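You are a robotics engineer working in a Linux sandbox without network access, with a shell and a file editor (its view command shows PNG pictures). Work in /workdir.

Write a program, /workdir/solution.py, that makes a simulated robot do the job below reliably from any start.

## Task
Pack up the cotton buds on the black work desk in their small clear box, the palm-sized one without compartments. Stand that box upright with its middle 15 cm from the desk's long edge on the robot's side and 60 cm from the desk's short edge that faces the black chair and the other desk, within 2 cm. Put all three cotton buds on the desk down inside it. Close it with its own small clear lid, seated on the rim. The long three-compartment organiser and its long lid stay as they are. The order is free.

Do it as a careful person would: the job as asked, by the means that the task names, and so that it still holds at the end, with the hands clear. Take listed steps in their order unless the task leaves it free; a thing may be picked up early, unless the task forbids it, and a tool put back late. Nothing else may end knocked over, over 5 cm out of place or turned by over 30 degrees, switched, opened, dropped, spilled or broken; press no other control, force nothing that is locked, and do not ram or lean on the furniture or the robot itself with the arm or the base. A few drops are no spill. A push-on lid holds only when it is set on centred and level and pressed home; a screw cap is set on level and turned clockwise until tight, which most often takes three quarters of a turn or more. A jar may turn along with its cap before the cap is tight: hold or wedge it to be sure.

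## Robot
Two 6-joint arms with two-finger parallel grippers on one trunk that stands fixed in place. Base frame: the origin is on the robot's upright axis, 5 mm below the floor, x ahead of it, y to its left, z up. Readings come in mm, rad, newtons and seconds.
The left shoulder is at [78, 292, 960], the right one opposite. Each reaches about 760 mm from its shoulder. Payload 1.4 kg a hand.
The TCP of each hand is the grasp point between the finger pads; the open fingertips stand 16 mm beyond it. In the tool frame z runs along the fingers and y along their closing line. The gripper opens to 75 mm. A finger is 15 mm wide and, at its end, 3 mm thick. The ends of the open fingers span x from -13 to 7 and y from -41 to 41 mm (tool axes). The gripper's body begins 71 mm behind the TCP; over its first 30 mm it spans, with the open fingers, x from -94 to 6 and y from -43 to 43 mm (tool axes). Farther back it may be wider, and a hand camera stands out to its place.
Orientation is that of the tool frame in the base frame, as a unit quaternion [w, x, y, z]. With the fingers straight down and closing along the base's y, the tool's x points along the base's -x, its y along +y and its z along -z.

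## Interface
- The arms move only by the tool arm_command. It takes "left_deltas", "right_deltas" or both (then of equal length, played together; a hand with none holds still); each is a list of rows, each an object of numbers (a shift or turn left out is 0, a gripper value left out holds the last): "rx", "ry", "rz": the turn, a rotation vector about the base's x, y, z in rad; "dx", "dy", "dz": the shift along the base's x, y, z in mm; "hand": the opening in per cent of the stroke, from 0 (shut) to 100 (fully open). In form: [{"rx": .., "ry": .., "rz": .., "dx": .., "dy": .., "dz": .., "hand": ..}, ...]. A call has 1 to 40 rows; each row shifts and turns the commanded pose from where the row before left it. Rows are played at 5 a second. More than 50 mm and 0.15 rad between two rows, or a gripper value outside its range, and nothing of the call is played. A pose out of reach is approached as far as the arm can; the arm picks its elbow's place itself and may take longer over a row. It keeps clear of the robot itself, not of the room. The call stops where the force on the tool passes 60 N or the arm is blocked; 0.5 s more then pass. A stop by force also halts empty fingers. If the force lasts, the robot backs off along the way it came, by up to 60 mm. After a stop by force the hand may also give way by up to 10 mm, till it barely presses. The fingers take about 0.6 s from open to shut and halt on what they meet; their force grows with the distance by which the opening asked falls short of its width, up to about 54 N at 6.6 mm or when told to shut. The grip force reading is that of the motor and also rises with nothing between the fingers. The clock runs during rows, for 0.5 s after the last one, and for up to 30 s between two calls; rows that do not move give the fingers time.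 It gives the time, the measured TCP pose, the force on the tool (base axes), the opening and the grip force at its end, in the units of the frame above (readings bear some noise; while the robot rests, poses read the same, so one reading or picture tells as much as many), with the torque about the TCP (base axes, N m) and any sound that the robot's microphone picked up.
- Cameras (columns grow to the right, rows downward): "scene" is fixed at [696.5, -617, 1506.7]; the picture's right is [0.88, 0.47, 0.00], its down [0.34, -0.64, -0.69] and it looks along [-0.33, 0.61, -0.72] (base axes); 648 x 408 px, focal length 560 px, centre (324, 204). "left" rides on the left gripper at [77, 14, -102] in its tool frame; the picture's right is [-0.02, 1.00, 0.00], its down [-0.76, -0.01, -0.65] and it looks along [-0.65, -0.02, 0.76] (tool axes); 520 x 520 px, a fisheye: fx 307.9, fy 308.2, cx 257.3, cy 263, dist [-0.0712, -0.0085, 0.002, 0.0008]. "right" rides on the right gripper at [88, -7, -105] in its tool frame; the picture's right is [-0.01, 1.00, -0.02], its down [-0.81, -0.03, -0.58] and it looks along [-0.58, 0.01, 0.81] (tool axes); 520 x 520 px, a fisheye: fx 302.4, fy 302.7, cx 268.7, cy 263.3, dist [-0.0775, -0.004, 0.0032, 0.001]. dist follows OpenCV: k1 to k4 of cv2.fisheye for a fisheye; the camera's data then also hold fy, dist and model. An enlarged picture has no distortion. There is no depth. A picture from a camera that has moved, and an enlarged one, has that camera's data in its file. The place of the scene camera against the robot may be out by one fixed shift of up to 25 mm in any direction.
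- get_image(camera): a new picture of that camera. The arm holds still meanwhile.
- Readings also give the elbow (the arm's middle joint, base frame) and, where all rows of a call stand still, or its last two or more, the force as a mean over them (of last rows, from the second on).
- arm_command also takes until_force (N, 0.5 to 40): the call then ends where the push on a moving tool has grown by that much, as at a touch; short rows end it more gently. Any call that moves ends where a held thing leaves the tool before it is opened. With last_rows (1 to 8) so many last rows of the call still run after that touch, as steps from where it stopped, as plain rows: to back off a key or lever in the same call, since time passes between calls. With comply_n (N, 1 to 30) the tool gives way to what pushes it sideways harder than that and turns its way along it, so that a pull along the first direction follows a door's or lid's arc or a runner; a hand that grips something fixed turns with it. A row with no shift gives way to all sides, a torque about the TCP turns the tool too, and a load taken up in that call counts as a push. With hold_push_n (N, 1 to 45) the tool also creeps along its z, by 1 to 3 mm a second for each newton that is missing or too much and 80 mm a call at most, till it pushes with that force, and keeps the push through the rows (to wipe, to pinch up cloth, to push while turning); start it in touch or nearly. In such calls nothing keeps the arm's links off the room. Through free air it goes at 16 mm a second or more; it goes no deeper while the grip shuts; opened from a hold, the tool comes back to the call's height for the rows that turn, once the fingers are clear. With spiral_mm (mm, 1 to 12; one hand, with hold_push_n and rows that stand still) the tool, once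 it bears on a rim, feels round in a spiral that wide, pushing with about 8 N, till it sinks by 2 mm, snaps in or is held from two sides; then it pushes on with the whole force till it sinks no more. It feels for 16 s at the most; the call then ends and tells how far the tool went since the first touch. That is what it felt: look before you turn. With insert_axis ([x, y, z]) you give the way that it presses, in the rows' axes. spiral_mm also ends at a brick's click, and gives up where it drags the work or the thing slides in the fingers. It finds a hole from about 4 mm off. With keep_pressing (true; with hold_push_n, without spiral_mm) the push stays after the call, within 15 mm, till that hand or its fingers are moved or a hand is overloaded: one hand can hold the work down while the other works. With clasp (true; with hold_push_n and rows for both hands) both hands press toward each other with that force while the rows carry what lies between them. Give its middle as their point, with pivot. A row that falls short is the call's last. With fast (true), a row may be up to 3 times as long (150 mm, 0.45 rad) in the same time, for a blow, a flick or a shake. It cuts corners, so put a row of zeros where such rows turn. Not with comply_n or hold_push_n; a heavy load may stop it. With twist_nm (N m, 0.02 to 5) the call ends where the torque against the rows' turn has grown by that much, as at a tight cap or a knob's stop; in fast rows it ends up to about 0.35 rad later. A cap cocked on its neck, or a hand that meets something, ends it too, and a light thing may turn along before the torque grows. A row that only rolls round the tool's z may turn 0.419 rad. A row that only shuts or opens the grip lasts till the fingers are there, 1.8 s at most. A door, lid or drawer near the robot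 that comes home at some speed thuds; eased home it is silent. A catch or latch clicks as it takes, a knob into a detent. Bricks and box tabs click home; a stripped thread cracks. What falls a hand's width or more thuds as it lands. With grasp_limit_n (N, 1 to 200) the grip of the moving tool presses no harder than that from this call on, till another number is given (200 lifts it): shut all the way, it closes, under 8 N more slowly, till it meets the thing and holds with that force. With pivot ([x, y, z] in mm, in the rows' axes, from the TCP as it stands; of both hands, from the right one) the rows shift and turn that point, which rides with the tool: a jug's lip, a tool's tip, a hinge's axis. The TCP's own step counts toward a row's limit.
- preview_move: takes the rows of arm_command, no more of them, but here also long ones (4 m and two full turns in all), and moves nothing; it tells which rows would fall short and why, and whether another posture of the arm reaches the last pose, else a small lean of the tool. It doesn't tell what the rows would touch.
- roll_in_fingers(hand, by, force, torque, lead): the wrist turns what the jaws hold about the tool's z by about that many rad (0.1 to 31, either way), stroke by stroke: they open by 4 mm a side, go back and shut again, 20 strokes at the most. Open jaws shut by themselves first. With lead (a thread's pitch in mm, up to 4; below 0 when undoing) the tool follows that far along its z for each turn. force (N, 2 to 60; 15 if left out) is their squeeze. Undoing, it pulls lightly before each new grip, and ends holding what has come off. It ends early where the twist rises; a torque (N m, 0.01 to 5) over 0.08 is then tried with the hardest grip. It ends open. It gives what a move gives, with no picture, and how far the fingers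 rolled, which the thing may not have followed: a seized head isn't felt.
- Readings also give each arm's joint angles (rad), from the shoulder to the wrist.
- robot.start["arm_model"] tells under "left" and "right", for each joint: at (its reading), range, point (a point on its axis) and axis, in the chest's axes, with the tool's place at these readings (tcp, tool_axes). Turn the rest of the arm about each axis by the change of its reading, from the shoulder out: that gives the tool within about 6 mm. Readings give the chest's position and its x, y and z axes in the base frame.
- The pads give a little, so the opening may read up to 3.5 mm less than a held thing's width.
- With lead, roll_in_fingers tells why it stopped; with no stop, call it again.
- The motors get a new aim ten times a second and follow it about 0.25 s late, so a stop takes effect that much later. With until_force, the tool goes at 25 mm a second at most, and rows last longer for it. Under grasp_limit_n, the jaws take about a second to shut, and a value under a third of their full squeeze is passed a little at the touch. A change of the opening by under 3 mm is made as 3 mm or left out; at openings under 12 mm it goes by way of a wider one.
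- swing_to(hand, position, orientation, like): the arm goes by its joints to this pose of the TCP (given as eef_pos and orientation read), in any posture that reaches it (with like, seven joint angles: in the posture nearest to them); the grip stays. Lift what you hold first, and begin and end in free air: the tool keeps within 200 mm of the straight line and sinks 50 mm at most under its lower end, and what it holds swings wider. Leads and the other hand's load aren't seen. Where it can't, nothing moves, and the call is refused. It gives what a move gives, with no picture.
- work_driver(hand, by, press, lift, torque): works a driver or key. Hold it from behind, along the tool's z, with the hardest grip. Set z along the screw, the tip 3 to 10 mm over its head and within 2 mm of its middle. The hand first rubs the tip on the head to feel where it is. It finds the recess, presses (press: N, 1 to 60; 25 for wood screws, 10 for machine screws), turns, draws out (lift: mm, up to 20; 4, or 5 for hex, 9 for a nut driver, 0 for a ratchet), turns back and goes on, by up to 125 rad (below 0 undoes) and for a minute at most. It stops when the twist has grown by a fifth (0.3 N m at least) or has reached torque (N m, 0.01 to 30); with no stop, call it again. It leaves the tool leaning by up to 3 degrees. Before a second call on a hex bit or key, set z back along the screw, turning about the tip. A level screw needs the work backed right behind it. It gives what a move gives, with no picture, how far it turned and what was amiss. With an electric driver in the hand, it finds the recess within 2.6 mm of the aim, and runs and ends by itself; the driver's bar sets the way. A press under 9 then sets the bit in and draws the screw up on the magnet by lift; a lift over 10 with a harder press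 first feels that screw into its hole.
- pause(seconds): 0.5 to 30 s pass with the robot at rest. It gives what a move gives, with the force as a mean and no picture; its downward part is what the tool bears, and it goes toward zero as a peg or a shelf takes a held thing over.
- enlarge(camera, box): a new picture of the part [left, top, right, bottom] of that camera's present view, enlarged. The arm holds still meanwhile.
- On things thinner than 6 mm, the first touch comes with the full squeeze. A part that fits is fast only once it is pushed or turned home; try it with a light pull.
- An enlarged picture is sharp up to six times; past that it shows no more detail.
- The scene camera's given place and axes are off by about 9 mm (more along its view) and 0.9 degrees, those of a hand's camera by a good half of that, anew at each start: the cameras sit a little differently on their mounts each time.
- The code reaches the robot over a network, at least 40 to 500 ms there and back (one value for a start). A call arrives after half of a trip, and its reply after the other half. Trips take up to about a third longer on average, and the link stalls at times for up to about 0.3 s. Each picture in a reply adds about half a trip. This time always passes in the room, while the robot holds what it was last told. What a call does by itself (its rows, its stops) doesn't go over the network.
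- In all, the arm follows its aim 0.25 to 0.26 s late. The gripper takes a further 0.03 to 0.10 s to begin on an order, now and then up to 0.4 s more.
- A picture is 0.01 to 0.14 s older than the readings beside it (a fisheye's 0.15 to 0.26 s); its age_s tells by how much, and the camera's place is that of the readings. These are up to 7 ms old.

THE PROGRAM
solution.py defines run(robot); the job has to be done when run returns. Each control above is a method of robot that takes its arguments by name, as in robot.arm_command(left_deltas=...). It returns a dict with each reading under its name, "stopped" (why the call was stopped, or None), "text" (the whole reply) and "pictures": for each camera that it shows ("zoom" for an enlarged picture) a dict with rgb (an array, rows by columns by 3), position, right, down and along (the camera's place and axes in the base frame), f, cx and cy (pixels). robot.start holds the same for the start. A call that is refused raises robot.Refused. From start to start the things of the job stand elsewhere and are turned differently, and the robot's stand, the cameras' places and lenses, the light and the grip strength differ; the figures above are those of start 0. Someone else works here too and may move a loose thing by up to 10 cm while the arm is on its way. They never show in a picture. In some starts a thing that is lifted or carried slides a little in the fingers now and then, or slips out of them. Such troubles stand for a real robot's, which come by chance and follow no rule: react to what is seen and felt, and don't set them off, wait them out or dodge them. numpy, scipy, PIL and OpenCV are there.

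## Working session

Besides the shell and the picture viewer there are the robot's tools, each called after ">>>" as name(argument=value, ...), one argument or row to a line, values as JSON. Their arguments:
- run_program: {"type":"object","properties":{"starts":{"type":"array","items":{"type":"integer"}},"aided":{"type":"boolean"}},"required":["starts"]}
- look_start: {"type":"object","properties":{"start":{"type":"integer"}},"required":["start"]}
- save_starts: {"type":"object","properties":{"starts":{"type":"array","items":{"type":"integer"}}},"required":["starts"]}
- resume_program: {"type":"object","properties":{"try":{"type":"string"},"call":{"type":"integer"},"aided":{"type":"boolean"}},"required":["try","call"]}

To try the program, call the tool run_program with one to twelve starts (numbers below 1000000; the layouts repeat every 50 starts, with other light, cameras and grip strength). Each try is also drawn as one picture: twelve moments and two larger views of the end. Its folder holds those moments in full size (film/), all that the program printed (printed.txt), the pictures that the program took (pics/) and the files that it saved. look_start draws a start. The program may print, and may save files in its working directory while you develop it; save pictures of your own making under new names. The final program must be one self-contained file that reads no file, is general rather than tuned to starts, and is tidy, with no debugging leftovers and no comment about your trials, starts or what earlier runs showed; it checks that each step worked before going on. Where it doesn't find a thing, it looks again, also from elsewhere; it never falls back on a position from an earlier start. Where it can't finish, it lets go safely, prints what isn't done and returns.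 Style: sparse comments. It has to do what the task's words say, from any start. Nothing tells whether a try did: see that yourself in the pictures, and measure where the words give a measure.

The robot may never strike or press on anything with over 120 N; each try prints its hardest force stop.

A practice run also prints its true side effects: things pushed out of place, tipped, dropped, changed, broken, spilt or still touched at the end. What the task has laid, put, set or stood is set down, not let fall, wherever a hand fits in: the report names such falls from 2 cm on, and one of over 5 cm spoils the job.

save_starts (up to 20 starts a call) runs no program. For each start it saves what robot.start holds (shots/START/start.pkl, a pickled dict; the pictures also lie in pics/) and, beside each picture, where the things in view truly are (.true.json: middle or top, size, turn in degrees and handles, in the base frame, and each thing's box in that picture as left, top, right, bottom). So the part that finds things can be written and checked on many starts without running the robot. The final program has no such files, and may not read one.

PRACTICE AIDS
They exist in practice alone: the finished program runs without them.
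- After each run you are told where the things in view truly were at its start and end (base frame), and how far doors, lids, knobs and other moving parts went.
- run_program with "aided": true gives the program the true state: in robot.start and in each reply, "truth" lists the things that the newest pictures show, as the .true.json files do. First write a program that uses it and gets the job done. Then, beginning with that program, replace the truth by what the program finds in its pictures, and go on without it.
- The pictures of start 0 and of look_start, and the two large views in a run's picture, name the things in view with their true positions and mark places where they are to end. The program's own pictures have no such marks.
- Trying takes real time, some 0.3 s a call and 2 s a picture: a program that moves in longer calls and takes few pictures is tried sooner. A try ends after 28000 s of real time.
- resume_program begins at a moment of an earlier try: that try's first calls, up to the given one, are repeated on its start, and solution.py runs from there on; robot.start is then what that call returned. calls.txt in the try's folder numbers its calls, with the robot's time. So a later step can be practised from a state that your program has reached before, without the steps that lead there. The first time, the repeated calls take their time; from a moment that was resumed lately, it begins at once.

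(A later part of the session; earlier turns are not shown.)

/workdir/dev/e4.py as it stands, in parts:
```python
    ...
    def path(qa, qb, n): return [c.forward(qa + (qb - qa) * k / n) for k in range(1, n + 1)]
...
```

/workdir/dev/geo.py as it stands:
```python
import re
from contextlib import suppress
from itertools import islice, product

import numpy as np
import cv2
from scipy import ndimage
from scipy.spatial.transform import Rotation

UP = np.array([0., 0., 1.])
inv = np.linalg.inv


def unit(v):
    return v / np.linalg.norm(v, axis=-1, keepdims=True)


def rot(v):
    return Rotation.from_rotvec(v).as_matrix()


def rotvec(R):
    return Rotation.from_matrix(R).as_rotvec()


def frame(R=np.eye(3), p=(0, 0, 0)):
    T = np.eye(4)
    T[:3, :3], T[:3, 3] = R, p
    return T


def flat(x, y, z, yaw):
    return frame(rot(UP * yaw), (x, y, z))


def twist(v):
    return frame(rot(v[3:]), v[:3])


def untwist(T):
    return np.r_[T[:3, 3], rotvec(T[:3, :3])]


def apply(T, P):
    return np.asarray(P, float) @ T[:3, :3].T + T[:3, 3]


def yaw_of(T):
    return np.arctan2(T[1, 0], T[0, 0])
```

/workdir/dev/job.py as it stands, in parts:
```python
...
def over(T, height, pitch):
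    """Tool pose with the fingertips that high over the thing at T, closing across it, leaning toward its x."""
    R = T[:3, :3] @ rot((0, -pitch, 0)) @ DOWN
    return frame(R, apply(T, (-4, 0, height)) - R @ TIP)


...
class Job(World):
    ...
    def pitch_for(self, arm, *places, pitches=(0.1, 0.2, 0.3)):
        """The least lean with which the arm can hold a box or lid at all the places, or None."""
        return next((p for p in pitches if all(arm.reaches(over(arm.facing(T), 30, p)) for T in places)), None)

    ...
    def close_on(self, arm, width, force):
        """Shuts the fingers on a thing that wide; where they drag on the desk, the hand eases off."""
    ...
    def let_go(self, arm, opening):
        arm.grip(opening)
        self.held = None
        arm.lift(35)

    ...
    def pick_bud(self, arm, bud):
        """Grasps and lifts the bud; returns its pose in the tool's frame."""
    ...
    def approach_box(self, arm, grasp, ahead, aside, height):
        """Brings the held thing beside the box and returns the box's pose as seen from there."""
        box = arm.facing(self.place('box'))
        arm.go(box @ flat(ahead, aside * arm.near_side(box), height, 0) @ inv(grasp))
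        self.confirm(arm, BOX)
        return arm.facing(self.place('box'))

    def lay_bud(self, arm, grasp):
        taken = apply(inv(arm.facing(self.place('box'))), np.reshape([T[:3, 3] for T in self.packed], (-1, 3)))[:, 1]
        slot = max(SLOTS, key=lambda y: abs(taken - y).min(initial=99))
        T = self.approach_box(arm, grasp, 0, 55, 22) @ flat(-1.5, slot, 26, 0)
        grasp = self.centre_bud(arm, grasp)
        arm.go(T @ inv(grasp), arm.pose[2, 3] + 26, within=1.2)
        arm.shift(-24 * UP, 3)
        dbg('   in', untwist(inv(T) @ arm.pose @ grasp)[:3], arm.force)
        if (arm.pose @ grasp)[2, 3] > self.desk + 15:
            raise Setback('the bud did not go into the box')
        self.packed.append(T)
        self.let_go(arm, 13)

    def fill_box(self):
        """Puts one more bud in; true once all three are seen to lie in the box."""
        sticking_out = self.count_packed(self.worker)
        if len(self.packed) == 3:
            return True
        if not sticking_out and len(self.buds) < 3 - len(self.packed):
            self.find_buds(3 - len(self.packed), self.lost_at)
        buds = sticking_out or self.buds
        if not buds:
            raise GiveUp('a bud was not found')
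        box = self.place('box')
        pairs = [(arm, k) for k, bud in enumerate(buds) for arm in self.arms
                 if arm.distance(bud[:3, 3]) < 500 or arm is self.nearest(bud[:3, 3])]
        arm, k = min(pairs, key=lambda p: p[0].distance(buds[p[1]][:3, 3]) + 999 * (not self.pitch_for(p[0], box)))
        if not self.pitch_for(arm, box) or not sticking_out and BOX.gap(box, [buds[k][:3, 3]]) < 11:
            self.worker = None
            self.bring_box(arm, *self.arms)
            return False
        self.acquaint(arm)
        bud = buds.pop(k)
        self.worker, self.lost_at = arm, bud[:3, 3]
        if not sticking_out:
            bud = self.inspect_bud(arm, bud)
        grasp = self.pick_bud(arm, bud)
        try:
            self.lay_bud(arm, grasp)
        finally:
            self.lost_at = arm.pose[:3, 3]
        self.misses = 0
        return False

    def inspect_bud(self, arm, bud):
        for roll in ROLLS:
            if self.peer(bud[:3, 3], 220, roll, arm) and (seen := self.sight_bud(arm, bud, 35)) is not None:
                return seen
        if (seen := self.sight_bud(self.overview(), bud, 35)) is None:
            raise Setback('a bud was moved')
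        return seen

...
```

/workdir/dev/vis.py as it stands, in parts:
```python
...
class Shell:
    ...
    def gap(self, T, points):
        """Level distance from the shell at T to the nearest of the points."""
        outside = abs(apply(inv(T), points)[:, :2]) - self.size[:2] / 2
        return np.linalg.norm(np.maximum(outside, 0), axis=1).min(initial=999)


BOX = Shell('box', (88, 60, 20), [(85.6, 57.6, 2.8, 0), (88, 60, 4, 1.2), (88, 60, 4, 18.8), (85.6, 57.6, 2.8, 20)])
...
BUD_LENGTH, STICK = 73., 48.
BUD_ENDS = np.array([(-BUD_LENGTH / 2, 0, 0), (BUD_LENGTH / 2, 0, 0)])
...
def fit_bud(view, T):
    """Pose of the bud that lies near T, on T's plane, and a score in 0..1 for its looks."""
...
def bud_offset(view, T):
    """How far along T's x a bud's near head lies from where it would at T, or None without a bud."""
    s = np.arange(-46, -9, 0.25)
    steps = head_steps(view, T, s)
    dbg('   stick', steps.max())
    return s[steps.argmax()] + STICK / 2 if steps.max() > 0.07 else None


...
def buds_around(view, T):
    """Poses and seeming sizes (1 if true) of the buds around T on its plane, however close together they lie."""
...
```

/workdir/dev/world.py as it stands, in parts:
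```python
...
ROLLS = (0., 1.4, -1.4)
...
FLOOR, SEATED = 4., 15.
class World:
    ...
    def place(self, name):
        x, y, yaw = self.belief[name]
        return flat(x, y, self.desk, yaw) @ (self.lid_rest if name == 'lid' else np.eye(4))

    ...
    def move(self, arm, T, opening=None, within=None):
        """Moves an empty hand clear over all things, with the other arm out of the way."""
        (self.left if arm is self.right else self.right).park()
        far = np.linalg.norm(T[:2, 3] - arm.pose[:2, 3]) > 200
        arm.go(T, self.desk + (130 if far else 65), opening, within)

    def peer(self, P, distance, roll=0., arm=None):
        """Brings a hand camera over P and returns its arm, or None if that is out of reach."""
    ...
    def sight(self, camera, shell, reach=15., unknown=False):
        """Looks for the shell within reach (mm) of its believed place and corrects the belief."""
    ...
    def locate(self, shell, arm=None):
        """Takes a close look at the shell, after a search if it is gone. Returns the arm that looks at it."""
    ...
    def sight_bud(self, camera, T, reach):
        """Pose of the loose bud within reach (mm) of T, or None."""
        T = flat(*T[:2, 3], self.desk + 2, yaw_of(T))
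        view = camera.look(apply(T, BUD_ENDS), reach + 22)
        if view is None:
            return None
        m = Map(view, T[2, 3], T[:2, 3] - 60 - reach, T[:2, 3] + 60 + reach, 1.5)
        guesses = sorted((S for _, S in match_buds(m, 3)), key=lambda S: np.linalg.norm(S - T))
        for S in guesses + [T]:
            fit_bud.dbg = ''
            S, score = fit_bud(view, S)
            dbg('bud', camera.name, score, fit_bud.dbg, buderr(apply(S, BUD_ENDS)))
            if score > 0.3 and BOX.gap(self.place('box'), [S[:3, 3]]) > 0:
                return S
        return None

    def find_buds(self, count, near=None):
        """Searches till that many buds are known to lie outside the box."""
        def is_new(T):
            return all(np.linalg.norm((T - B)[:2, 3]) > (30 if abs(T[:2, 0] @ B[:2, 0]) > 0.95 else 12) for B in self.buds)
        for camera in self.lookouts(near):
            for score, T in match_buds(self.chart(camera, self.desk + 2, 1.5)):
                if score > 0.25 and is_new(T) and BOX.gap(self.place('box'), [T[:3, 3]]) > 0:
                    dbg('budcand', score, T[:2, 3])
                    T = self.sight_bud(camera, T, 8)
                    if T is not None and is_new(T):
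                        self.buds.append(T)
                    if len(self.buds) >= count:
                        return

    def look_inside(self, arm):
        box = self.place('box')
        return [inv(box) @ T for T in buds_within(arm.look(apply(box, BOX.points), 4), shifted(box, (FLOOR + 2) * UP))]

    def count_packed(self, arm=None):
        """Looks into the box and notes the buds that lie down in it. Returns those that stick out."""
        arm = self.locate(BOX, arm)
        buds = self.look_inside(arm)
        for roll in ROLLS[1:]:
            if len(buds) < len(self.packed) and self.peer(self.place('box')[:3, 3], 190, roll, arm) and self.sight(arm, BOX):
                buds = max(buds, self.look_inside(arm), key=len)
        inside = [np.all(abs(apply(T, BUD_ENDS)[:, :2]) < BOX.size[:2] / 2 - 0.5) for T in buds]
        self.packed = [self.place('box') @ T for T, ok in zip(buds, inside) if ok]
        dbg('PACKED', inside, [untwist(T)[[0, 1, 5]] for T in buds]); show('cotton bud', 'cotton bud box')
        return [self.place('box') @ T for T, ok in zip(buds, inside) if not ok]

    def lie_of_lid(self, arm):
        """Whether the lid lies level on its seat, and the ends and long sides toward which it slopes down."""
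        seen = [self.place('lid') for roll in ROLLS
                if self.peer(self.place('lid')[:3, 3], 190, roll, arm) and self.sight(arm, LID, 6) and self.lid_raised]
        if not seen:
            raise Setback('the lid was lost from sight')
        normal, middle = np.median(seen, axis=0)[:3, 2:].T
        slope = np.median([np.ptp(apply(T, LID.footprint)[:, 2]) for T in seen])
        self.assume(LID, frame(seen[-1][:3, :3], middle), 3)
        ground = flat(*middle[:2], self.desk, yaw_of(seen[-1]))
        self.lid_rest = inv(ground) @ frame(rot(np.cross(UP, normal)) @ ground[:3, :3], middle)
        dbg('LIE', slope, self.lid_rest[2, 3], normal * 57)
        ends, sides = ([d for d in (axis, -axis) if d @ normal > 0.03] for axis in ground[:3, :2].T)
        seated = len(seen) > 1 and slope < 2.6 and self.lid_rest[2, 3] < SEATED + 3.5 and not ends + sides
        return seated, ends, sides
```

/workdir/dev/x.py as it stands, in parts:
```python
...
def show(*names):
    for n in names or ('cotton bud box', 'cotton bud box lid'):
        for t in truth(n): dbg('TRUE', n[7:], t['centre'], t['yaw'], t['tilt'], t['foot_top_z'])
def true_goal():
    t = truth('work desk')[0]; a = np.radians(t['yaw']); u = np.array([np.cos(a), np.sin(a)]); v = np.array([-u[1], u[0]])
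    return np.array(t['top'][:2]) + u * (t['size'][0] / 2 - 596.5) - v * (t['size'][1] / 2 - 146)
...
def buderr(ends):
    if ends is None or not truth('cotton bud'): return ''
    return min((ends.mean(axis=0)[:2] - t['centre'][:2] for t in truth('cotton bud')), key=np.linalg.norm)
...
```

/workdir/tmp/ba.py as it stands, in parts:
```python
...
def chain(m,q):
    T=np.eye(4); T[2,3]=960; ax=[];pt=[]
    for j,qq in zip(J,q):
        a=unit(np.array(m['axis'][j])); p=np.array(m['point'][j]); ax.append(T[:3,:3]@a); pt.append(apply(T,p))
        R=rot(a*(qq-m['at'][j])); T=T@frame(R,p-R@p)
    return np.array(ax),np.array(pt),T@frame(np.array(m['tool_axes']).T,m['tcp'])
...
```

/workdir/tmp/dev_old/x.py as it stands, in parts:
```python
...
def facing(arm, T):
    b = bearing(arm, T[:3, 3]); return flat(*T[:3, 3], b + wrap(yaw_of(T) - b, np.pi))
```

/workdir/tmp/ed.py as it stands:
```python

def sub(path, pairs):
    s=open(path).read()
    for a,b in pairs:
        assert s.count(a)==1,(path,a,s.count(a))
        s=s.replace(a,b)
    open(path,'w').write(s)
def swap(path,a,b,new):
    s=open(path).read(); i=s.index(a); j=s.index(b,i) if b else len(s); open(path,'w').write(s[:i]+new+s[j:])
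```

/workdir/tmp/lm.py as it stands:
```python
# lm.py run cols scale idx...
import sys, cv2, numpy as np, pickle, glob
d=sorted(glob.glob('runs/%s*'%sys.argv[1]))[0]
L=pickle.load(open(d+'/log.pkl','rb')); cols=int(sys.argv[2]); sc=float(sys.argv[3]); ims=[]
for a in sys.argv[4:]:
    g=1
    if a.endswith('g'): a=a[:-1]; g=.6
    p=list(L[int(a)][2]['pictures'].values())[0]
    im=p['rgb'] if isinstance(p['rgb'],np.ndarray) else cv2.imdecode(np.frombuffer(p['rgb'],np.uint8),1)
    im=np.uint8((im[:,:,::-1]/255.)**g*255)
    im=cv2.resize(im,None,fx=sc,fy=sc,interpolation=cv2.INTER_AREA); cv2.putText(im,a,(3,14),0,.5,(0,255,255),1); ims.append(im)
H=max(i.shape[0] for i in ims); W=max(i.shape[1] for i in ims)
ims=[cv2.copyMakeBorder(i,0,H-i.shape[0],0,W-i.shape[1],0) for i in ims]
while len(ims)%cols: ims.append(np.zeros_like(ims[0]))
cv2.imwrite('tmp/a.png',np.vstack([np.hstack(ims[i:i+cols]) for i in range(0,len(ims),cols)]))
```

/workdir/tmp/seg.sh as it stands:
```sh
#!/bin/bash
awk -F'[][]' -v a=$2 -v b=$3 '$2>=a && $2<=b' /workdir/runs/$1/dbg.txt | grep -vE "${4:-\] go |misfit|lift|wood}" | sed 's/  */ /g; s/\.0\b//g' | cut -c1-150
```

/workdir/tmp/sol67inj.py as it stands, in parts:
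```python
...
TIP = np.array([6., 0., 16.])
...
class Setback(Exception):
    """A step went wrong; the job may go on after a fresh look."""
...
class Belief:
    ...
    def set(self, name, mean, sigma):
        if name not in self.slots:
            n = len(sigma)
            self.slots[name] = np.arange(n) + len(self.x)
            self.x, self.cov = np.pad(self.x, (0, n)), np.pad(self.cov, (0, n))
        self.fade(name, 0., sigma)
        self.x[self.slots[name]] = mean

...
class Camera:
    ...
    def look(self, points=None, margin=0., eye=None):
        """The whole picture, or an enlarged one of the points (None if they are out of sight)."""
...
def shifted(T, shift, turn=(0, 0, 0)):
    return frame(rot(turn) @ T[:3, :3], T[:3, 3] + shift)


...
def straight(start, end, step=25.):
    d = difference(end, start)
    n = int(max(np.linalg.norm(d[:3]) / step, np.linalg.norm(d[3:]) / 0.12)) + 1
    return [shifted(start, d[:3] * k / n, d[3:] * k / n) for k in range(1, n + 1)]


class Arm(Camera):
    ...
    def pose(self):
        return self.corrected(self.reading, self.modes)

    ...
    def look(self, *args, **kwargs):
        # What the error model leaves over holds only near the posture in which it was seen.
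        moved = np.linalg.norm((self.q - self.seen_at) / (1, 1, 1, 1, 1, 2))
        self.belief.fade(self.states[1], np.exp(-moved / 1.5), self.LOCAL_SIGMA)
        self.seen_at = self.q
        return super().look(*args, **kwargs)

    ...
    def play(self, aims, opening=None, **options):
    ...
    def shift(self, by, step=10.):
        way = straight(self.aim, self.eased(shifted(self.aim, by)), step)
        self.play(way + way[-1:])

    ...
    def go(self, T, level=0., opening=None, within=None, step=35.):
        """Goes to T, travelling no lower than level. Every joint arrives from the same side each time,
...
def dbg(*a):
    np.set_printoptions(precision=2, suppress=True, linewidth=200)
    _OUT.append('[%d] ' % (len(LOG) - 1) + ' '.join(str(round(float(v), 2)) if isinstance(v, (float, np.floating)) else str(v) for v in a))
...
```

```bash
cd /workdir && python3 - <<'E'
import sys; sys.path.insert(0,'tmp')
from ed import *
sub('dev/vis.py',[("return s[steps.argmax()] + STICK / 2 if","return s[steps.argmax()] + STICK / 2 - 0.8 if")])
swap('dev/world.py',"        for S in guesses + [T]:\n            fit_bud.dbg","    def find_buds(",'''        fits = (fit_bud(view, S) for S in guesses + [T])
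        alone = (S for S, score in fits if score > 0.3)
        crowded = (S for guess in guesses[:1] for S, size in buds_around(view, guess) if abs(size - 1) < 0.05)
        bud = next((S for S in chain(alone, crowded) if BOX.gap(self.place('box'), [S[:3, 3]]) > 0), None)
        dbg('bud', camera.name, None if bud is None else buderr(apply(bud, BUD_ENDS)))
        return bud

''')
swap('dev/world.py',"    def look_inside(","    def lie_of_lid(",'''    def look_inside(self, arm):
        box = self.place('box')
        buds = buds_around(arm.look(apply(box, BOX.points), 4), shifted(box, (FLOOR + 2) * UP))
        return [(inv(box) @ T, size) for T, size in buds]

    def count_packed(self, arm=None):
        """Looks into the box and notes the buds that lie down in it. Returns those that lean on its rim."""
        arm = self.locate(BOX, arm)
        buds = self.look_inside(arm)
        for roll in ROLLS[1:]:
            if len(buds) < len(self.packed) and self.peer(self.place('box')[:3, 3], 190, roll, arm) and self.sight(arm, BOX):
                buds = max(buds, self.look_inside(arm), key=len)
        self.packed, leaning = [], []
        for T, size in buds:
            inside = np.all(abs(apply(T, size * BUD_ENDS)[:, :2]) < BOX.size[:2] / 2 - 0.5)
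            (self.packed if inside else leaning).append(self.place('box') @ T)
        dbg('PACKED', len(self.packed), len(leaning), [np.r_[untwist(T)[[0, 1, 5]], size] for T, size in buds]); show('cotton bud', 'cotton bud box')
        return leaning

''')
sub('dev/geo.py',[("import islice, product","import chain, islice, product")])
sub('dev/job.py',[("""        if (arm.pose @ grasp)[2, 3] > self.desk + 15:
            raise Setback('the bud did not go into the box')
""",""),
("""        sticking_out = self.count_packed(self.worker)
        if len(self.packed) == 3:
            return True
        if not sticking_out and len(self.buds) < 3 - len(self.packed):
            self.find_buds(3 - len(self.packed), self.lost_at)
        buds = sticking_out or self.buds
""","""        leaning = self.count_packed(self.worker)
        if len(self.packed) == 3:
            return True
        if not leaning and len(self.buds) < 3 - len(self.packed):
            self.find_buds(3 - len(self.packed), self.lost_at)
        buds = leaning or self.buds
"""),
("or not sticking_out and BOX.gap","or not leaning and BOX.gap"),
("""        bud = buds.pop(k)
        self.worker, self.lost_at = arm, bud[:3, 3]
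        if not sticking_out:
            bud = self.inspect_bud(arm, bud)
        grasp = self.pick_bud(arm, bud)
""","""        self.worker, self.lost_at = arm, buds[k][:3, 3]
        if leaning:
            self.tuck_bud(arm, buds[k])
            return False
        grasp = self.pick_bud(arm, self.inspect_bud(arm, buds.pop(k)))
"""),
("""    def fill_box(self):""",'''    def tuck_bud(self, arm, bud):
        """Takes a bud that leans on the rim and slides it in till its low end meets the opposite wall."""
        box = arm.facing(self.place('box'))
        bud, pitch = inv(box) @ bud, self.pitch_for(arm, box)
        x, y, yaw = bud[0, 3], np.clip(bud[1, 3], -16, 16), np.arctan(bud[1, 0] / bud[0, 0])
        self.move(arm, over(box @ flat(x, y, 0, yaw), 28, pitch), 15, within=1.5)
        arm.shift(-23 * UP, 3)
        dbg('TUCK', x, y, yaw, apply(inv(box) @ arm.pose, TIP), arm.force)
        self.close_on(arm, 4, 16)
        way = box[:3, :3] @ (-x - 9 * np.sign(x), -y / 2, 6)
        arm.play(straight(arm.aim, shifted(arm.aim, way, -yaw * UP), 3))
        dbg('   tucked', arm.width, apply(inv(box) @ arm.pose, TIP), arm.force)
        self.let_go(arm, 13)

    def fill_box(self):''')])
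E
cat > dev/e30.py <<'E'
_lay = Job.lay_bud
def _l(self, arm, grasp):
    if not hasattr(self, 'rng'):
        self.rng = np.random.default_rng(int(arm.robot.start['pictures']['scene']['rgb'].sum()) % 100000); self.bad = 4
    if not self.bad: return _lay(self, arm, grasp)
    self.bad -= 1
    r = self.rng
    x, y, yaw = r.choice((-1, 1)) * r.uniform(8, 24), r.uniform(-24, 24), r.normal() * (0.9 if r.random() < 0.3 else 0.15)
    T = self.approach_box(arm, grasp, 0, 55, 22) @ flat(x, y, 27, np.clip(yaw, -1.3, 1.3))
    arm.go(T @ inv(grasp), arm.pose[2, 3] + 26)
    self.let_go(arm, 13)
    arm.look(); dbg('INJECT', x, y, yaw); show('cotton bud', 'cotton bud box')
Job.lay_bud = _l
Job.close_box = Job.place_box = lambda self: True
Job.measure_desk = lambda self: self.belief.set('corner', np.r_[true_goal() - (147, 600), 0], (1, 1, .01))
E
./build.sh x.py job.py e30.py
```

```text
(no output)
```

>>> run_program(
  starts=[214,217,218,219,220,221],
  aided=true,
)

```text
start 214: the program ran to its end; ended at 905 s after 386 calls; force stops 0; side effects: none; picture: runs/068_start214/film.png
truly, at the start (base frame, mm): cotton bud box middle [402.0, -243.0, 768.0], turned 0.0 degrees; work desk top [736.0, 22.0, 758.0], turned -95.0 degrees; cotton bud middle [602.0, 232.0, 760.0], turned 131.0 degrees; cotton bud middle [432.0, -44.0, 760.0], turned 15.0 degrees; cotton bud middle [567.0, 172.0, 760.0], turned -10.0 degrees; cotton bud box lid middle [676.0, -177.0, 762.0], turned -117.0 degrees
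truly, at the end (base frame, mm): cotton bud box middle [458.0, 1.0, 768.0], turned -180.0 degrees; work desk top [736.0, 22.0, 758.0], turned -95.0 degrees; cotton bud middle [453.0, 11.0, 764.0], turned 180.0 degrees; cotton bud middle [458.0, -9.0, 764.0], turned -175.0 degrees; cotton bud middle [490.0, -19.0, 775.0], turned -32.0 degrees; cotton bud box lid middle [676.0, -177.0, 762.0], turned -117.0 degrees
truly, parts that move: sixty second key slides from 0 (shut) to 2 (open) mm: -0 at the start, -0 to -0 on the way, -0 at the end; thirty second key slides from 0 (shut) to 2 (open) mm: -0 at the start, -0 to -0 on the way, -0 at the end
Stopped, as a bud was not found. Not done: putting the buds in; closing the box; standing the box at its place
VERDICT goal [-68. -29.] buds 3 lid [ 218. -178.   -6.] 0 setbacks 0 sets 0 presses 0

start 217: the program ran to its end; ended at 1462 s after 617 calls; force stops 0; side effects: none; picture: runs/068_start217/film.png
truly, at the start (base frame, mm): cotton bud box middle [405.0, -206.0, 759.0], turned 1.0 degrees; work desk top [639.0, 141.0, 749.0], turned -84.0 degrees; cotton bud middle [408.0, 309.0, 751.0], turned -114.0 degrees; cotton bud middle [353.0, -100.0, 751.0], turned -76.0 degrees; cotton bud middle [559.0, 142.0, 751.0], turned -9.0 degrees; cotton bud box lid middle [589.0, 38.0, 753.0], turned 153.0 degrees
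truly, at the end (base frame, mm): cotton bud box middle [433.0, 85.0, 759.0], turned 1.0 degrees; work desk top [639.0, 141.0, 749.0], turned -84.0 degrees; cotton bud middle [419.0, 84.0, 764.0], turned 165.0 degrees; cotton bud middle [438.0, 81.0, 755.0], turned 170.0 degrees; cotton bud middle [453.0, 61.0, 764.0], turned -4.0 degrees; cotton bud box lid middle [589.0, 38.0, 753.0], turned 153.0 degrees; nail lamp middle [581.0, 634.0, 794.0], turned -84.0 degrees; practice tile middle [606.0, 466.0, 754.0], turned 2.0 degrees
truly, parts that move: sixty second key slides from 0 (shut) to 2 (open) mm: -0 at the start, -0 to -0 on the way, -0 at the end; thirty second key slides from 0 (shut) to 2 (open) mm: -0 at the start, -0 to -0 on the way, -0 at the end
Stopped, as a bud was not found. Not done: putting the buds in; closing the box; standing the box at its place
VERDICT goal [  2. -24.] buds 3 lid [156. -47.  -6.] 0 setbacks 1 sets 0 presses 0

start 218: the program ran to its end; ended at 590 s after 172 calls; force stops 0; side effects: bud box tipped; bud box was dropped, not set down; picture: runs/068_start218/film.png
truly, at the start (base frame, mm): cotton bud box middle [422.0, 20.0, 769.0], turned 8.0 degrees; work desk top [708.0, 151.0, 759.0], turned -86.0 degrees; cotton bud middle [408.0, 299.0, 761.0], turned 129.0 degrees; cotton bud middle [375.0, 103.0, 761.0], turned 116.0 degrees; cotton bud middle [541.0, 387.0, 761.0], turned 0.0 degrees; cotton bud box lid middle [485.0, -90.0, 764.0], turned 141.0 degrees
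truly, at the end (base frame, mm): cotton bud box middle [234.0, 261.0, 19.0], turned 98.0 degrees; work desk top [708.0, 151.0, 759.0], turned -86.0 degrees; cotton bud middle [463.0, 217.0, 761.0], turned -5.0 degrees; cotton bud middle [375.0, 103.0, 761.0], turned 116.0 degrees; cotton bud middle [541.0, 387.0, 761.0], turned 0.0 degrees; cotton bud box lid middle [485.0, -90.0, 764.0], turned 141.0 degrees; practice tile middle [636.0, 441.0, 764.0], turned 54.0 degrees
truly, parts that move: sixty second key slides from 0 (shut) to 2 (open) mm: -0 at the start, -0 to -0 on the way, -0 at the end; thirty second key slides from 0 (shut) to 2 (open) mm: -0 at the start, -0 to -0 on the way, -0 at the end
Stopped, as the box was not found. Not done: putting the buds in; closing the box; standing the box at its place
VERDICT goal [-265.  135.] buds 0 lid [ 251. -351.  745.] 0 setbacks 0 sets 0 presses 0

start 219: the program ran to its end; ended at 729 s after 270 calls; force stops 0; side effects: none; picture: runs/068_start219/film.png
truly, at the start (base frame, mm): cotton bud box middle [441.0, -55.0, 768.0], turned 6.0 degrees; work desk top [696.0, 48.0, 758.0], turned -89.0 degrees; cotton bud middle [363.0, 189.0, 760.0], turned -132.0 degrees; cotton bud middle [369.0, 2.0, 760.0], turned -15.0 degrees; cotton bud middle [580.0, 159.0, 760.0], turned -103.0 degrees; cotton bud box lid middle [596.0, -133.0, 763.0], turned -51.0 degrees; practice tile middle [627.0, 330.0, 763.0], turned -28.0 degrees
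truly, at the end (base frame, mm): cotton bud box middle [366.0, -82.0, 768.0], turned 1.0 degrees; work desk top [696.0, 48.0, 758.0], turned -89.0 degrees; cotton bud middle [365.0, -90.0, 764.0], turned 175.0 degrees; cotton bud middle [363.0, -82.0, 764.0], turned 1.0 degrees; cotton bud middle [384.0, -77.0, 773.0], turned 0.0 degrees; cotton bud box lid middle [596.0, -133.0, 763.0], turned -51.0 degrees; sixty second key middle [647.0, 502.0, 848.0], slid to -0.0 (shut 0.0, open 2.0); practice tile middle [627.0, 330.0, 763.0], turned -28.0 degrees; nail lamp middle [680.0, 545.0, 803.0], turned -89.0 degrees
truly, parts that move: sixty second key slides from 0 (shut) to 2 (open) mm: -0 at the start, -0 to -0 on the way, -0 at the end; thirty second key slides from 0 (shut) to 2 (open) mm: -0 at the start, -0 to -0 on the way, -0 at the end
Stopped, as a bud was not found. Not done: putting the buds in; closing the box; standing the box at its place
VERDICT goal [-120. -116.] buds 3 lid [230. -51.  -5.] 0 setbacks 1 sets 0 presses 0

start 220: the program ran to its end; ended at 637 s after 221 calls; force stops 0; side effects: bud box tipped; bud on the floor; bud box was dropped, not set down; picture: runs/068_start220/film.png
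truly, at the start (base frame, mm): cotton bud box middle [382.0, -318.0, 769.0], turned -6.0 degrees; work desk top [690.0, -3.0, 759.0], turned -95.0 degrees; cotton bud middle [402.0, 227.0, 761.0], turned -176.0 degrees; cotton bud middle [395.0, -194.0, 761.0], turned -4.0 degrees; cotton bud middle [477.0, 161.0, 761.0], turned -106.0 degrees; cotton bud box lid middle [586.0, -252.0, 763.0], turned 125.0 degrees; nail sticker sheet middle [666.0, -366.0, 759.0], its own corners [[639.0, -410.0, 759.0], [701.0, -404.0, 759.0], [693.0, -323.0, 759.0], [631.0, -329.0, 759.0]], 100% lying open
truly, at the end (base frame, mm): 
truly, parts that move: sixty second key slides from 0 (shut) to 2 (open) mm: -0 at the start, -0 to -0 on the way, -0 at the end; thirty second key slides from 0 (shut) to 2 (open) mm: -0 at the start, -0 to -0 on the way, -0 at the end
Stopped, as the box was not found. Not done: putting the buds in; closing the box; standing the box at its place
VERDICT goal [-418. -287.] buds 0 lid [524.  30. 643.] 0 setbacks 0 sets 0 presses 0

start 221: the program ran to its end; ended at 662 s after 259 calls; force stops 0; side effects: none; picture: runs/068_start221/film.png
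truly, at the start (base frame, mm): cotton bud box middle [442.0, -270.0, 768.0], turned -5.0 degrees; work desk top [699.0, 34.0, 758.0], turned -93.0 degrees; cotton bud middle [409.0, 229.0, 760.0], turned 145.0 degrees; cotton bud middle [368.0, -177.0, 760.0], turned -118.0 degrees; cotton bud middle [576.0, 229.0, 760.0], turned 117.0 degrees; cotton bud box lid middle [631.0, 32.0, 762.0], turned -153.0 degrees
truly, at the end (base frame, mm): cotton bud box middle [443.0, -8.0, 768.0], turned -4.0 degrees; work desk top [699.0, 34.0, 758.0], turned -93.0 degrees; cotton bud middle [432.0, -6.0, 773.0], turned -178.0 degrees; cotton bud middle [443.0, -5.0, 764.0], turned 172.0 degrees; cotton bud middle [430.0, -21.0, 773.0], turned 175.0 degrees; cotton bud box lid middle [631.0, 32.0, 762.0], turned -153.0 degrees; sixty second key middle [682.0, 490.0, 848.0], slid to -0.0 (shut 0.0, open 2.0); practice tile middle [639.0, 346.0, 763.0], turned -40.0 degrees
truly, parts that move: sixty second key slides from 0 (shut) to 2 (open) mm: -0 at the start, -0 to -0 on the way, -0 at the end; thirty second key slides from 0 (shut) to 2 (open) mm: -0 at the start, -0 to -0 on the way, -0 at the end
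VERDICT goal [-46. -43.] buds 3 lid [188.  40.  -6.] 0 setbacks 0 sets 0 presses 0
```

```bash
cd /workdir && for r in 218 220 214 217 219 221; do echo "== $r"; grep -E "INJECT|SETBACK|PACKED|PICK|BRING|DRAG|TUCK|tucked|TRUE|EASE| moved" runs/068_start$r/dbg.txt | awk '/INJECT|PACKED/{k=4} !/TRUE/{print; next} k>0&&/TRUE/{print; k--}' | sed 's/  */ /g; s/\.0\b//g; s/array//g' | awk '/TRUE/{ if ($0 ~ /box/ || $0 !~ / (0|60|120|180) \[/) {sub(/^\[[0-9]*\] TRUE/,""); printf " |%s", $0}; next} {printf "\n%s", substr($0,1,90)}' | grep -v PICK | head -22; echo; done
```

```text
== 218

[34] PACKED 0 0 [] | bud box [422, 20, 769] 8 0 [759, 779]
[55] INJECT 10.57 -14.24 0.26 | bud [436, 7, 774] -157 31 [763, 786] | bud box [422, 20, 769] 8 0 [759, 779]
[58] PACKED 0 1 [([ 16.06, -17.96, 0.16, 1.09])] | bud [436, 7, 774] -157 31 [763, 786] | bud box [422, 20, 769] 8 0 [759, 779]
[61] TUCK 16.06 -16 0.16 [ 14.08 -27.58 17.44] [-0.1 -1.3 4.6]
[63] tucked 1.3 [ -2.06 -15.47 12.47] [ 6.3 -3.5 1.5]
[92] moved 5.1

== 220

[42] PACKED 0 0 [] | bud box [382, -318, 769] -6 0 [759, 779]
[63] INJECT 13.4 16.59 0.44 | bud [398, -303, 774] 19 39 [762, 786] | bud box [382, -318, 769] -6 0 [759, 779]
[66] PACKED 0 1 [([-18.28, -18.48, 0.42, 1.13])] | bud [398, -303, 774] 19 39 [762, 786] | bud box [382, -318, 769] -6 0 [759, 779]
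[68] TUCK 18.28 16 0.42 [15.42 14.29 19.08] [-1.6 0.1 12.3]
[70] tucked 0.8 [ 8.67 14.45 17.88] [3.2 0.9 6.1]
[74] moved 6.5
[75] PACKED 0 1 [([-19.28, -19.52, 0.39, 1.15])] | bud [397, -302, 774] 15 61 [762, 786] | bud box [380, -317, 769] -9 0 [759, 779]
[77] TUCK 19.28 16 0.39 [16.02 14.96 19.47] [-1.3 0.1 11.8]
[79] tucked 0 [-13.77 10.78 6.74] [ 2.8 1. -0.6]
[84] PACKED 0 1 [([-20.62, -12.3 , 0.42, 1.12])] | bud [400, -312, 774] 16 64 [762, 786] | bud box [383, -321, 769] -9 0 [759, 779]
[86] TUCK 20.62 12.3 0.42 [17. 10.32 5.67] [-0.1 0.5 2.7]
[88] tucked 1.6 [-10.95 8.76 6.41] [4. 0.9 1. ]
[92] moved 41.71
[93] PACKED 0 1 [([-17.38, -11.09, 0.34, 1.08])] | bud [373, -308, 774] -8 64 [762, 786] | bud box [356, -310, 769] -25 0 [759, 779]
[95] TUCK 17.38 11.09 0.34 [13.31 9.75 5.96] [-0.8 1.1 2.9]
[97] tucked 1.6 [-11.69 7.77 6.99] [ 5.8 -0.2 0.4]
[101] moved 20.63
[102] PACKED 0 1 [([-16.32, -12.4 , 0.24, 1.08])] | bud [350, -299, 774] -24 63 [762, 786] | bud box [333, -299, 769] -35 0 [759, 779]
[104] TUCK 16.32 12.4 0.24 [12.84 11.63 5.97] [-1.3 0.9 5.3]
[106] tucked 1.6 [-12.36 5.74 7.48] [ 3.1 -1.5 -0.7]
[110] moved 20.35

== 214

[42] PACKED 0 0 [] | bud box [402, -243, 768] 0 0 [758, 778]
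[63] INJECT -9.66 5.37 1.33 | bud [395, -236, 779] 75 1 [776, 782] | bud box [402, -243, 768] 0 0 [758, 778]
[66] PACKED 0 1 [([-3.38, 9.2 , 1.28, 1.09])] | bud [395, -236, 779] 75 1 [776, 782] | bud box [402, -243, 768] 0 0 [758, 778]
[69] TUCK -3.38 9.2 1.28 [-3.08 5.75 9.89] [-1. -0.5 5. ]
[71] tucked 1.7 [3.53 8.98 8.27] [-4.6 0.5 0.9]
[75] moved 156.76
[76] PACKED 0 1 [([25.52, 11.04, 1.18, 1.1 ])] | bud [412, -236, 773] 10 16 [762, 785] | bud box [392, -220, 768] -55 0 [758, 778]
[79] TUCK 25.52 11.04 1.18 [24.41 8.69 13.65] [-0.7 0. 7.3]
[81] tucked 1.4 [-4.06 16.47 12.03] [6.4 0.7 1.4]
[85] moved 66.84
[86] PACKED 0 1 [([14.91, 11.55, 0.52, 1.03])] | bud [400, -211, 773] -55 165 [762, 784] | bud box [389, -197, 768] -80 0 [758, 778]
[89] TUCK -14.91 -11.55 0.52 [-19.17 -14.26 6.18] [-0.7 1. 1.7]
[91] tucked 1.7 [ 0.95 -1.62 9.05] [-2.1 -1.9 1.4]
[96] PACKED 1 0 [([-2.88, 2.78, 0.03, 1. ])] | bud box [389, -197, 768] -81 0 [758, 778]
[98] BRING right left [ 386.47 -193.51] [448.93 10.34]
[115] PACKED 1 0 [([ 3.38, -2.46, 0.03, 1. ])] | bud box [451, 4, 768] 180 0 [758, 778]
[139] INJECT 22.92 -9.97 -0.59 | bud [473, -5, 773] -33 15 [762, 784] | bud box [451, 4, 768] 180 0 [758, 778]
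[142] PACKED 1 0 [([ 3.3 , -2.55, 0. , 1. ])] | bud [473, -5, 773] -33 15 [762, 784] | bud box [451, 4, 768] 180 0 [758, 778]
[260] INJECT -22.88 15.75 -0.24 | bud [427, 22, 774] 166 37 [761, 787] | bud [473, -5, 773] -33 15 [762, 784] | bud box [451, 4, 768] 180 0 [758, 778]
[263] PACKED 1 1 [([ 3.37, -2.46, 0.03, 1.01]), ([-20.56, 15.57, -0.21, 0.9 ])] | bud [427, 22, 774] 166 37 [761, 787] | bud [473, -5, 773] -33 15 [762, 784] | bud box [451, 4, 768] 180 0 [758, 778]
[269] TUCK -20.56 15.57 -0.21 [-22.94 15.04 6.3 ] [ 0.2 -1. 1.2]

== 217

[43] PACKED 0 0 [] | bud box [405, -206, 759] 1 0 [749, 769]
[64] INJECT -14.23 -19.51 0.22 | bud [393, -225, 764] -167 14 [753, 775] | bud box [405, -206, 759] 1 0 [749, 769]
[67] PACKED 0 1 [([-11.77, -19.95, 0.24, 0.98])] | bud [393, -225, 764] -167 14 [753, 775] | bud box [405, -206, 759] 1 0 [749, 769]
[69] TUCK -11.77 -16 0.24 [-14.9 -18.19 20.55] [-2.2 0.1 13. ]
[71] tucked 0 [-12.11 -21.99 20.82] [-7.1 -3.3 9.7]
[75] moved 9.75
[76] PACKED 0 1 [([-11.85, -19.97, 0.24, 0.97])] | bud [396, -223, 764] -166 14 [753, 775] | bud box [409, -203, 759] 1 0 [749, 769]
[79] TUCK -11.85 -16 0.24 [-14.42 -16.79 5.84] [0.7 0.3 4. ]
[81] tucked 1.5 [ 2.55 -7.33 9.33] [-2.9 0.2 -0.2]
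[86] PACKED 1 0 [([ 0.5 , -5.55, -0. , 1. ])] | bud box [409, -205, 759] 2 0 [749, 769]
[88] BRING right left [ 406.73 -202.49] [434.2 9.1]
[104] PACKED 1 0 [([ 0.25, -4.35, -0. , 1. ])] | bud box [431, 6, 759] 1 0 [749, 769]
[127] INJECT -17.76 -4.61 -0.05 | bud [413, -1, 764] 176 76 [752, 776] | bud box [431, 6, 759] 1 0 [749, 769]
[130] PACKED 1 1 [([ 0.55, -4.35, 0. , 1. ]), ([-16.02, -10.17, 0.03, 0.95])] | bud [413, -1, 764] 176 76 [752, 776] | bud box [431, 6, 759] 1 0 [749, 769]
[135] TUCK -16.02 -10.17 0.03 [-21.32 -10.44 9.63] [-5.2 -3. 3.4]
[137] tucked 1.5 [-0.63 -4.36 10.25] [-7.9 -5.8 0.5]
[148] PACKED 0 0 [] | bud [434, 0, 764] -178 61 [752, 776] | bud box [451, 7, 759] 5 0 [749, 769]
[256] moved 12.17
[260] INJECT 16.38 1.54 0.37 | bud [434, 0, 764] -178 61 [752, 776] | bud [470, 7, 764] 31 43 [752, 777] | bud box [451, 7, 759] 5 0 [749, 769]
[263] PACKED 1 1 [([-14.55, -9.72, 0.08, 0.96]), ([ 0.48, -3.44, 0.03, 0.99])] | bud [434, 0, 764] -178 61 [752, 776] | bud [470, 7, 764] 31 43 [752, 777] | bud box [451, 7, 759] 5 0 [749, 769]
[267] TUCK -14.55 -9.72 0.08 [-17.78 -10.24 8.49] [-3.1 -1.5 3. ]

== 219

[42] PACKED 0 0 [] | bud box [441, -55, 768] 6 0 [758, 778]
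[71] INJECT -12.5 -20.65 -0.01 | bud [430, -76, 773] -175 14 [762, 784] | bud box [441, -55, 768] 6 0 [758, 778]
[74] PACKED 0 1 [([-10.35, -24.81, 0.13, 0.95])] | bud [430, -76, 773] -175 14 [762, 784] | bud box [441, -55, 768] 6 0 [758, 778]
[78] TUCK -10.35 -16 0.13 [-13.62 -16.34 5.38] [-1.7 -0.1 2.5]
[80] tucked 1.4 [ 2.6 -8.14 8.41] [-0.2 0.8 0.2]
[84] moved 5.15
[85] PACKED 1 0 [([ 1. , -7.68, -0.03, 0.99])] | bud box [441, -55, 768] 8 0 [758, 778]
[101] INJECT -19.1 14.83 -0.16 | bud [420, -43, 773] -2 15 [762, 785] | bud box [441, -55, 768] 8 0 [758, 778]
[104] PACKED 1 1 [([ 1.69, -8.3 , -0.03, 1.01]), ([-16.12, 10.61, -0.05, 0.93])] | bud [420, -43, 773] -2 15 [762, 785] | bud box [441, -55, 768] 8 0 [758, 778]
[108] TUCK -16.12 10.61 -0.05 [-19.66 10.65 5.33] [-0.9 -0.2 1.1]
[110] tucked 1.4 [2.61 5.01 7.97] [-6.6 -3.1 0.4]
[115] PACKED 2 0 [([ 1.6 , -7.69, -0.03, 0.99]), ([-1.4 , 4.05, -0. , 1. ])] | bud box [444, -55, 768] 9 0 [758, 778]
[127] SETBACK stopped in row 25 (left hand): the held thing left the tool; the commanded p
[135] PACKED 2 0 [([ 1.13, -7.68, -0.03, 0.99]), ([-1.8 , 4.35, 0. , 0.99])] | bud box [444, -55, 768] 9 0 [758, 778]
[155] INJECT 20.52 11.53 0.08 | bud [463, -40, 774] 12 61 [761, 786] | bud box [444, -55, 768] 9 0 [758, 778]
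[161] PACKED 2 1 [([ 1.12, -7.68, -0.03, 0.99]), ([-2.08, 4.05, 0. , 0.99]), ([26.52, 13.0 | bud [463, -40, 774] 12 61 [761, 786] | bud box [444, -55, 768] 9 0 [758, 778]
[166] TUCK 26.52 13.07 0.08 [22.4 12.44 10.3 ] [-2.4 -1.8 4.5]
[168] tucked 1.4 [-3.18 7.73 9.77] [9.7 5.6 1.2]
[172] moved 23.34
[173] PACKED 2 1 [([ 0.83, -7.37, -0.03, 0.99]), ([-2.89, 3.83, -0.03, 1. ]), ([24.01, 13. | bud [435, -54, 774] 8 62 [761, 786] | bud box [416, -67, 768] 4 0 [758, 778]
[176] TUCK 24.01 13.53 0.1 [20.63 13.02 9.11] [-1.4 -0.3 3.4]

== 221

[43] PACKED 0 0 [] | bud box [442, -270, 768] -5 0 [758, 778]
[65] INJECT -13.03 19.65 -0.33 | bud [431, -250, 773] 157 15 [762, 784] | bud box [442, -270, 768] -5 0 [758, 778]
[68] PACKED 0 1 [([ 11.25, -20.87, -0.37, 0.98])] | bud [431, -250, 773] 157 15 [762, 784] | bud box [442, -270, 768] -5 0 [758, 778]
[70] TUCK -11.25 16 -0.37 [-12.83 18.07 20.56] [-1.1 0.2 9.9]
[72] tucked 0.8 [-6.22 19.65 20.79] [-5.2 0.8 7.5]
[76] moved 12.79
[77] PACKED 0 1 [([ 11.75, -20.87, -0.34, 0.98])] | bud [434, -254, 773] 159 15 [762, 784] | bud box [446, -275, 768] -4 0 [758, 778]
[79] TUCK -11.75 16 -0.34 [-14.78 19.11 20.73] [ 0.3 0. 11.7]
[81] tucked 0.2 [-8.59 20.2 20.99] [-1.3 2.5 7.3]
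[85] moved 13.95
[86] PACKED 0 1 [([ 12.28, -20.87, -0.31, 0.97])] | bud [437, -259, 773] 161 15 [762, 784] | bud box [450, -279, 768] -2 0 [758, 778]
[88] TUCK -12.28 16 -0.31 [-15.45 17.54 20.84] [ 0. 0.8 10.4]
[90] tucked 0 [-7.5 17.83 20.58] [-5.5 1.3 6.6]
[94] moved 10.94
[95] PACKED 0 1 [([ 13.06, -21.12, -0.31, 0.97])] | bud [442, -261, 773] 163 15 [762, 784] | bud box [455, -282, 768] -2 0 [758, 778]
[97] TUCK -13.06 16 -0.31 [-16.59 16.74 6.1 ] [-0.3 0. 3.4]
[99] tucked 1.4 [1.8 6.63 6.62] [-5. 0.2 0.5]
[103] moved 10.01
[104] PACKED 1 0 [([ 4.27, -2.85, -0. , 1.01])] | bud box [459, -279, 768] -2 0 [758, 778]
[106] BRING right left [ 459.78 -279.7 ] [431.76 -5. ]
[121] PACKED 1 0 [([-4.1 , 3.45, -0. , 1. ])] | bud box [428, -5, 768] 1 0 [758, 778]
```

```bash
cd /workdir && bash tmp/seg.sh 068_start217 137 148 '\] go |lift' | head -30;  bash tmp/seg.sh 068_start218 61 70 '\] go ' | head -14; bash tmp/seg.sh 068_start214 142 142 'TRUE'; grep PACKED runs/068_start219/dbg.txt | tail -1 | cut -c1-20; python3 tmp/lm.py 068_start217 4 0.6 141 142 147 148
```

```text
[137] tucked 1.5 [-0.63 -4.36 10.25] [-7.9 -5.8 0.5]
[141] fit 0.89 0.77
[141] fit 0.47 0.34
[141] fit 0 0.54
[141] see right box 0.77 [17.11 3.79] [ 2.03 0.54 -0.11]
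[141] misfit 3.78 err [-5.74 1.78 -1.92 -2.14]
[142] wood 0.07 -0.17 1.29
[142] wood 0.15 -0.17 0.66
[144] fit 0.86 0.74
[144] fit 0.45 0.31
[144] fit 0 0.74
[144] see right box 0.74 [-1.2 -0.29] [-0.02 0.85 0.41]
[144] misfit 1.59 err [-5.68 1.53 -1.85 -1.95]
[145] wood 0 -0.17 0.92
[147] fit 0.9 0.82
[147] fit 0.48 0.42
[147] fit 0 0.82
[147] see right box 0.82 [ 2.4 -0.36] [-0.4 -0.4 0.03]
[147] misfit 1.8 err [-4.63 1.57 -1.82 -1.72]
[148] wood 0.15 -0.14 1.36
[148] PACKED 0 0 []
[148] TRUE bud [434, 0, 764] -178 61 [752, 776]
[148] TRUE bud [451, 3, 755] -175 0 [753, 757]
[148] TRUE bud [559, 142, 751] -9 0 [749, 753]
[148] TRUE bud box [451, 7, 759] 5 0 [749, 769]
[61] TUCK 16.06 -16 0.16 [ 14.08 -27.58 17.44] [-0.1 -1.3 4.6]
[63] tucked 1.3 [ -2.06 -15.47 12.47] [ 6.3 -3.5 1.5]
[65] lift 35 [-9.12 -2.68 33.7 ] [-0.18 3.68 -0.58]
[67] fit 0.41 0.3
[67] fit 0.35 0.23
[67] fit 0 0.19
[67] see left box NOT
[69] fit 0.37 0.16
[69] fit 0 0.15
[69] see left box NOT
[142] wood 0.2 -0.18 1
[142] wood 0.1 -0 0.92
[142] PACKED 1 0 [array([ 3.3 , -2.55, 0. , 1. ])]
[193] PACKED 2 0 [ar
```

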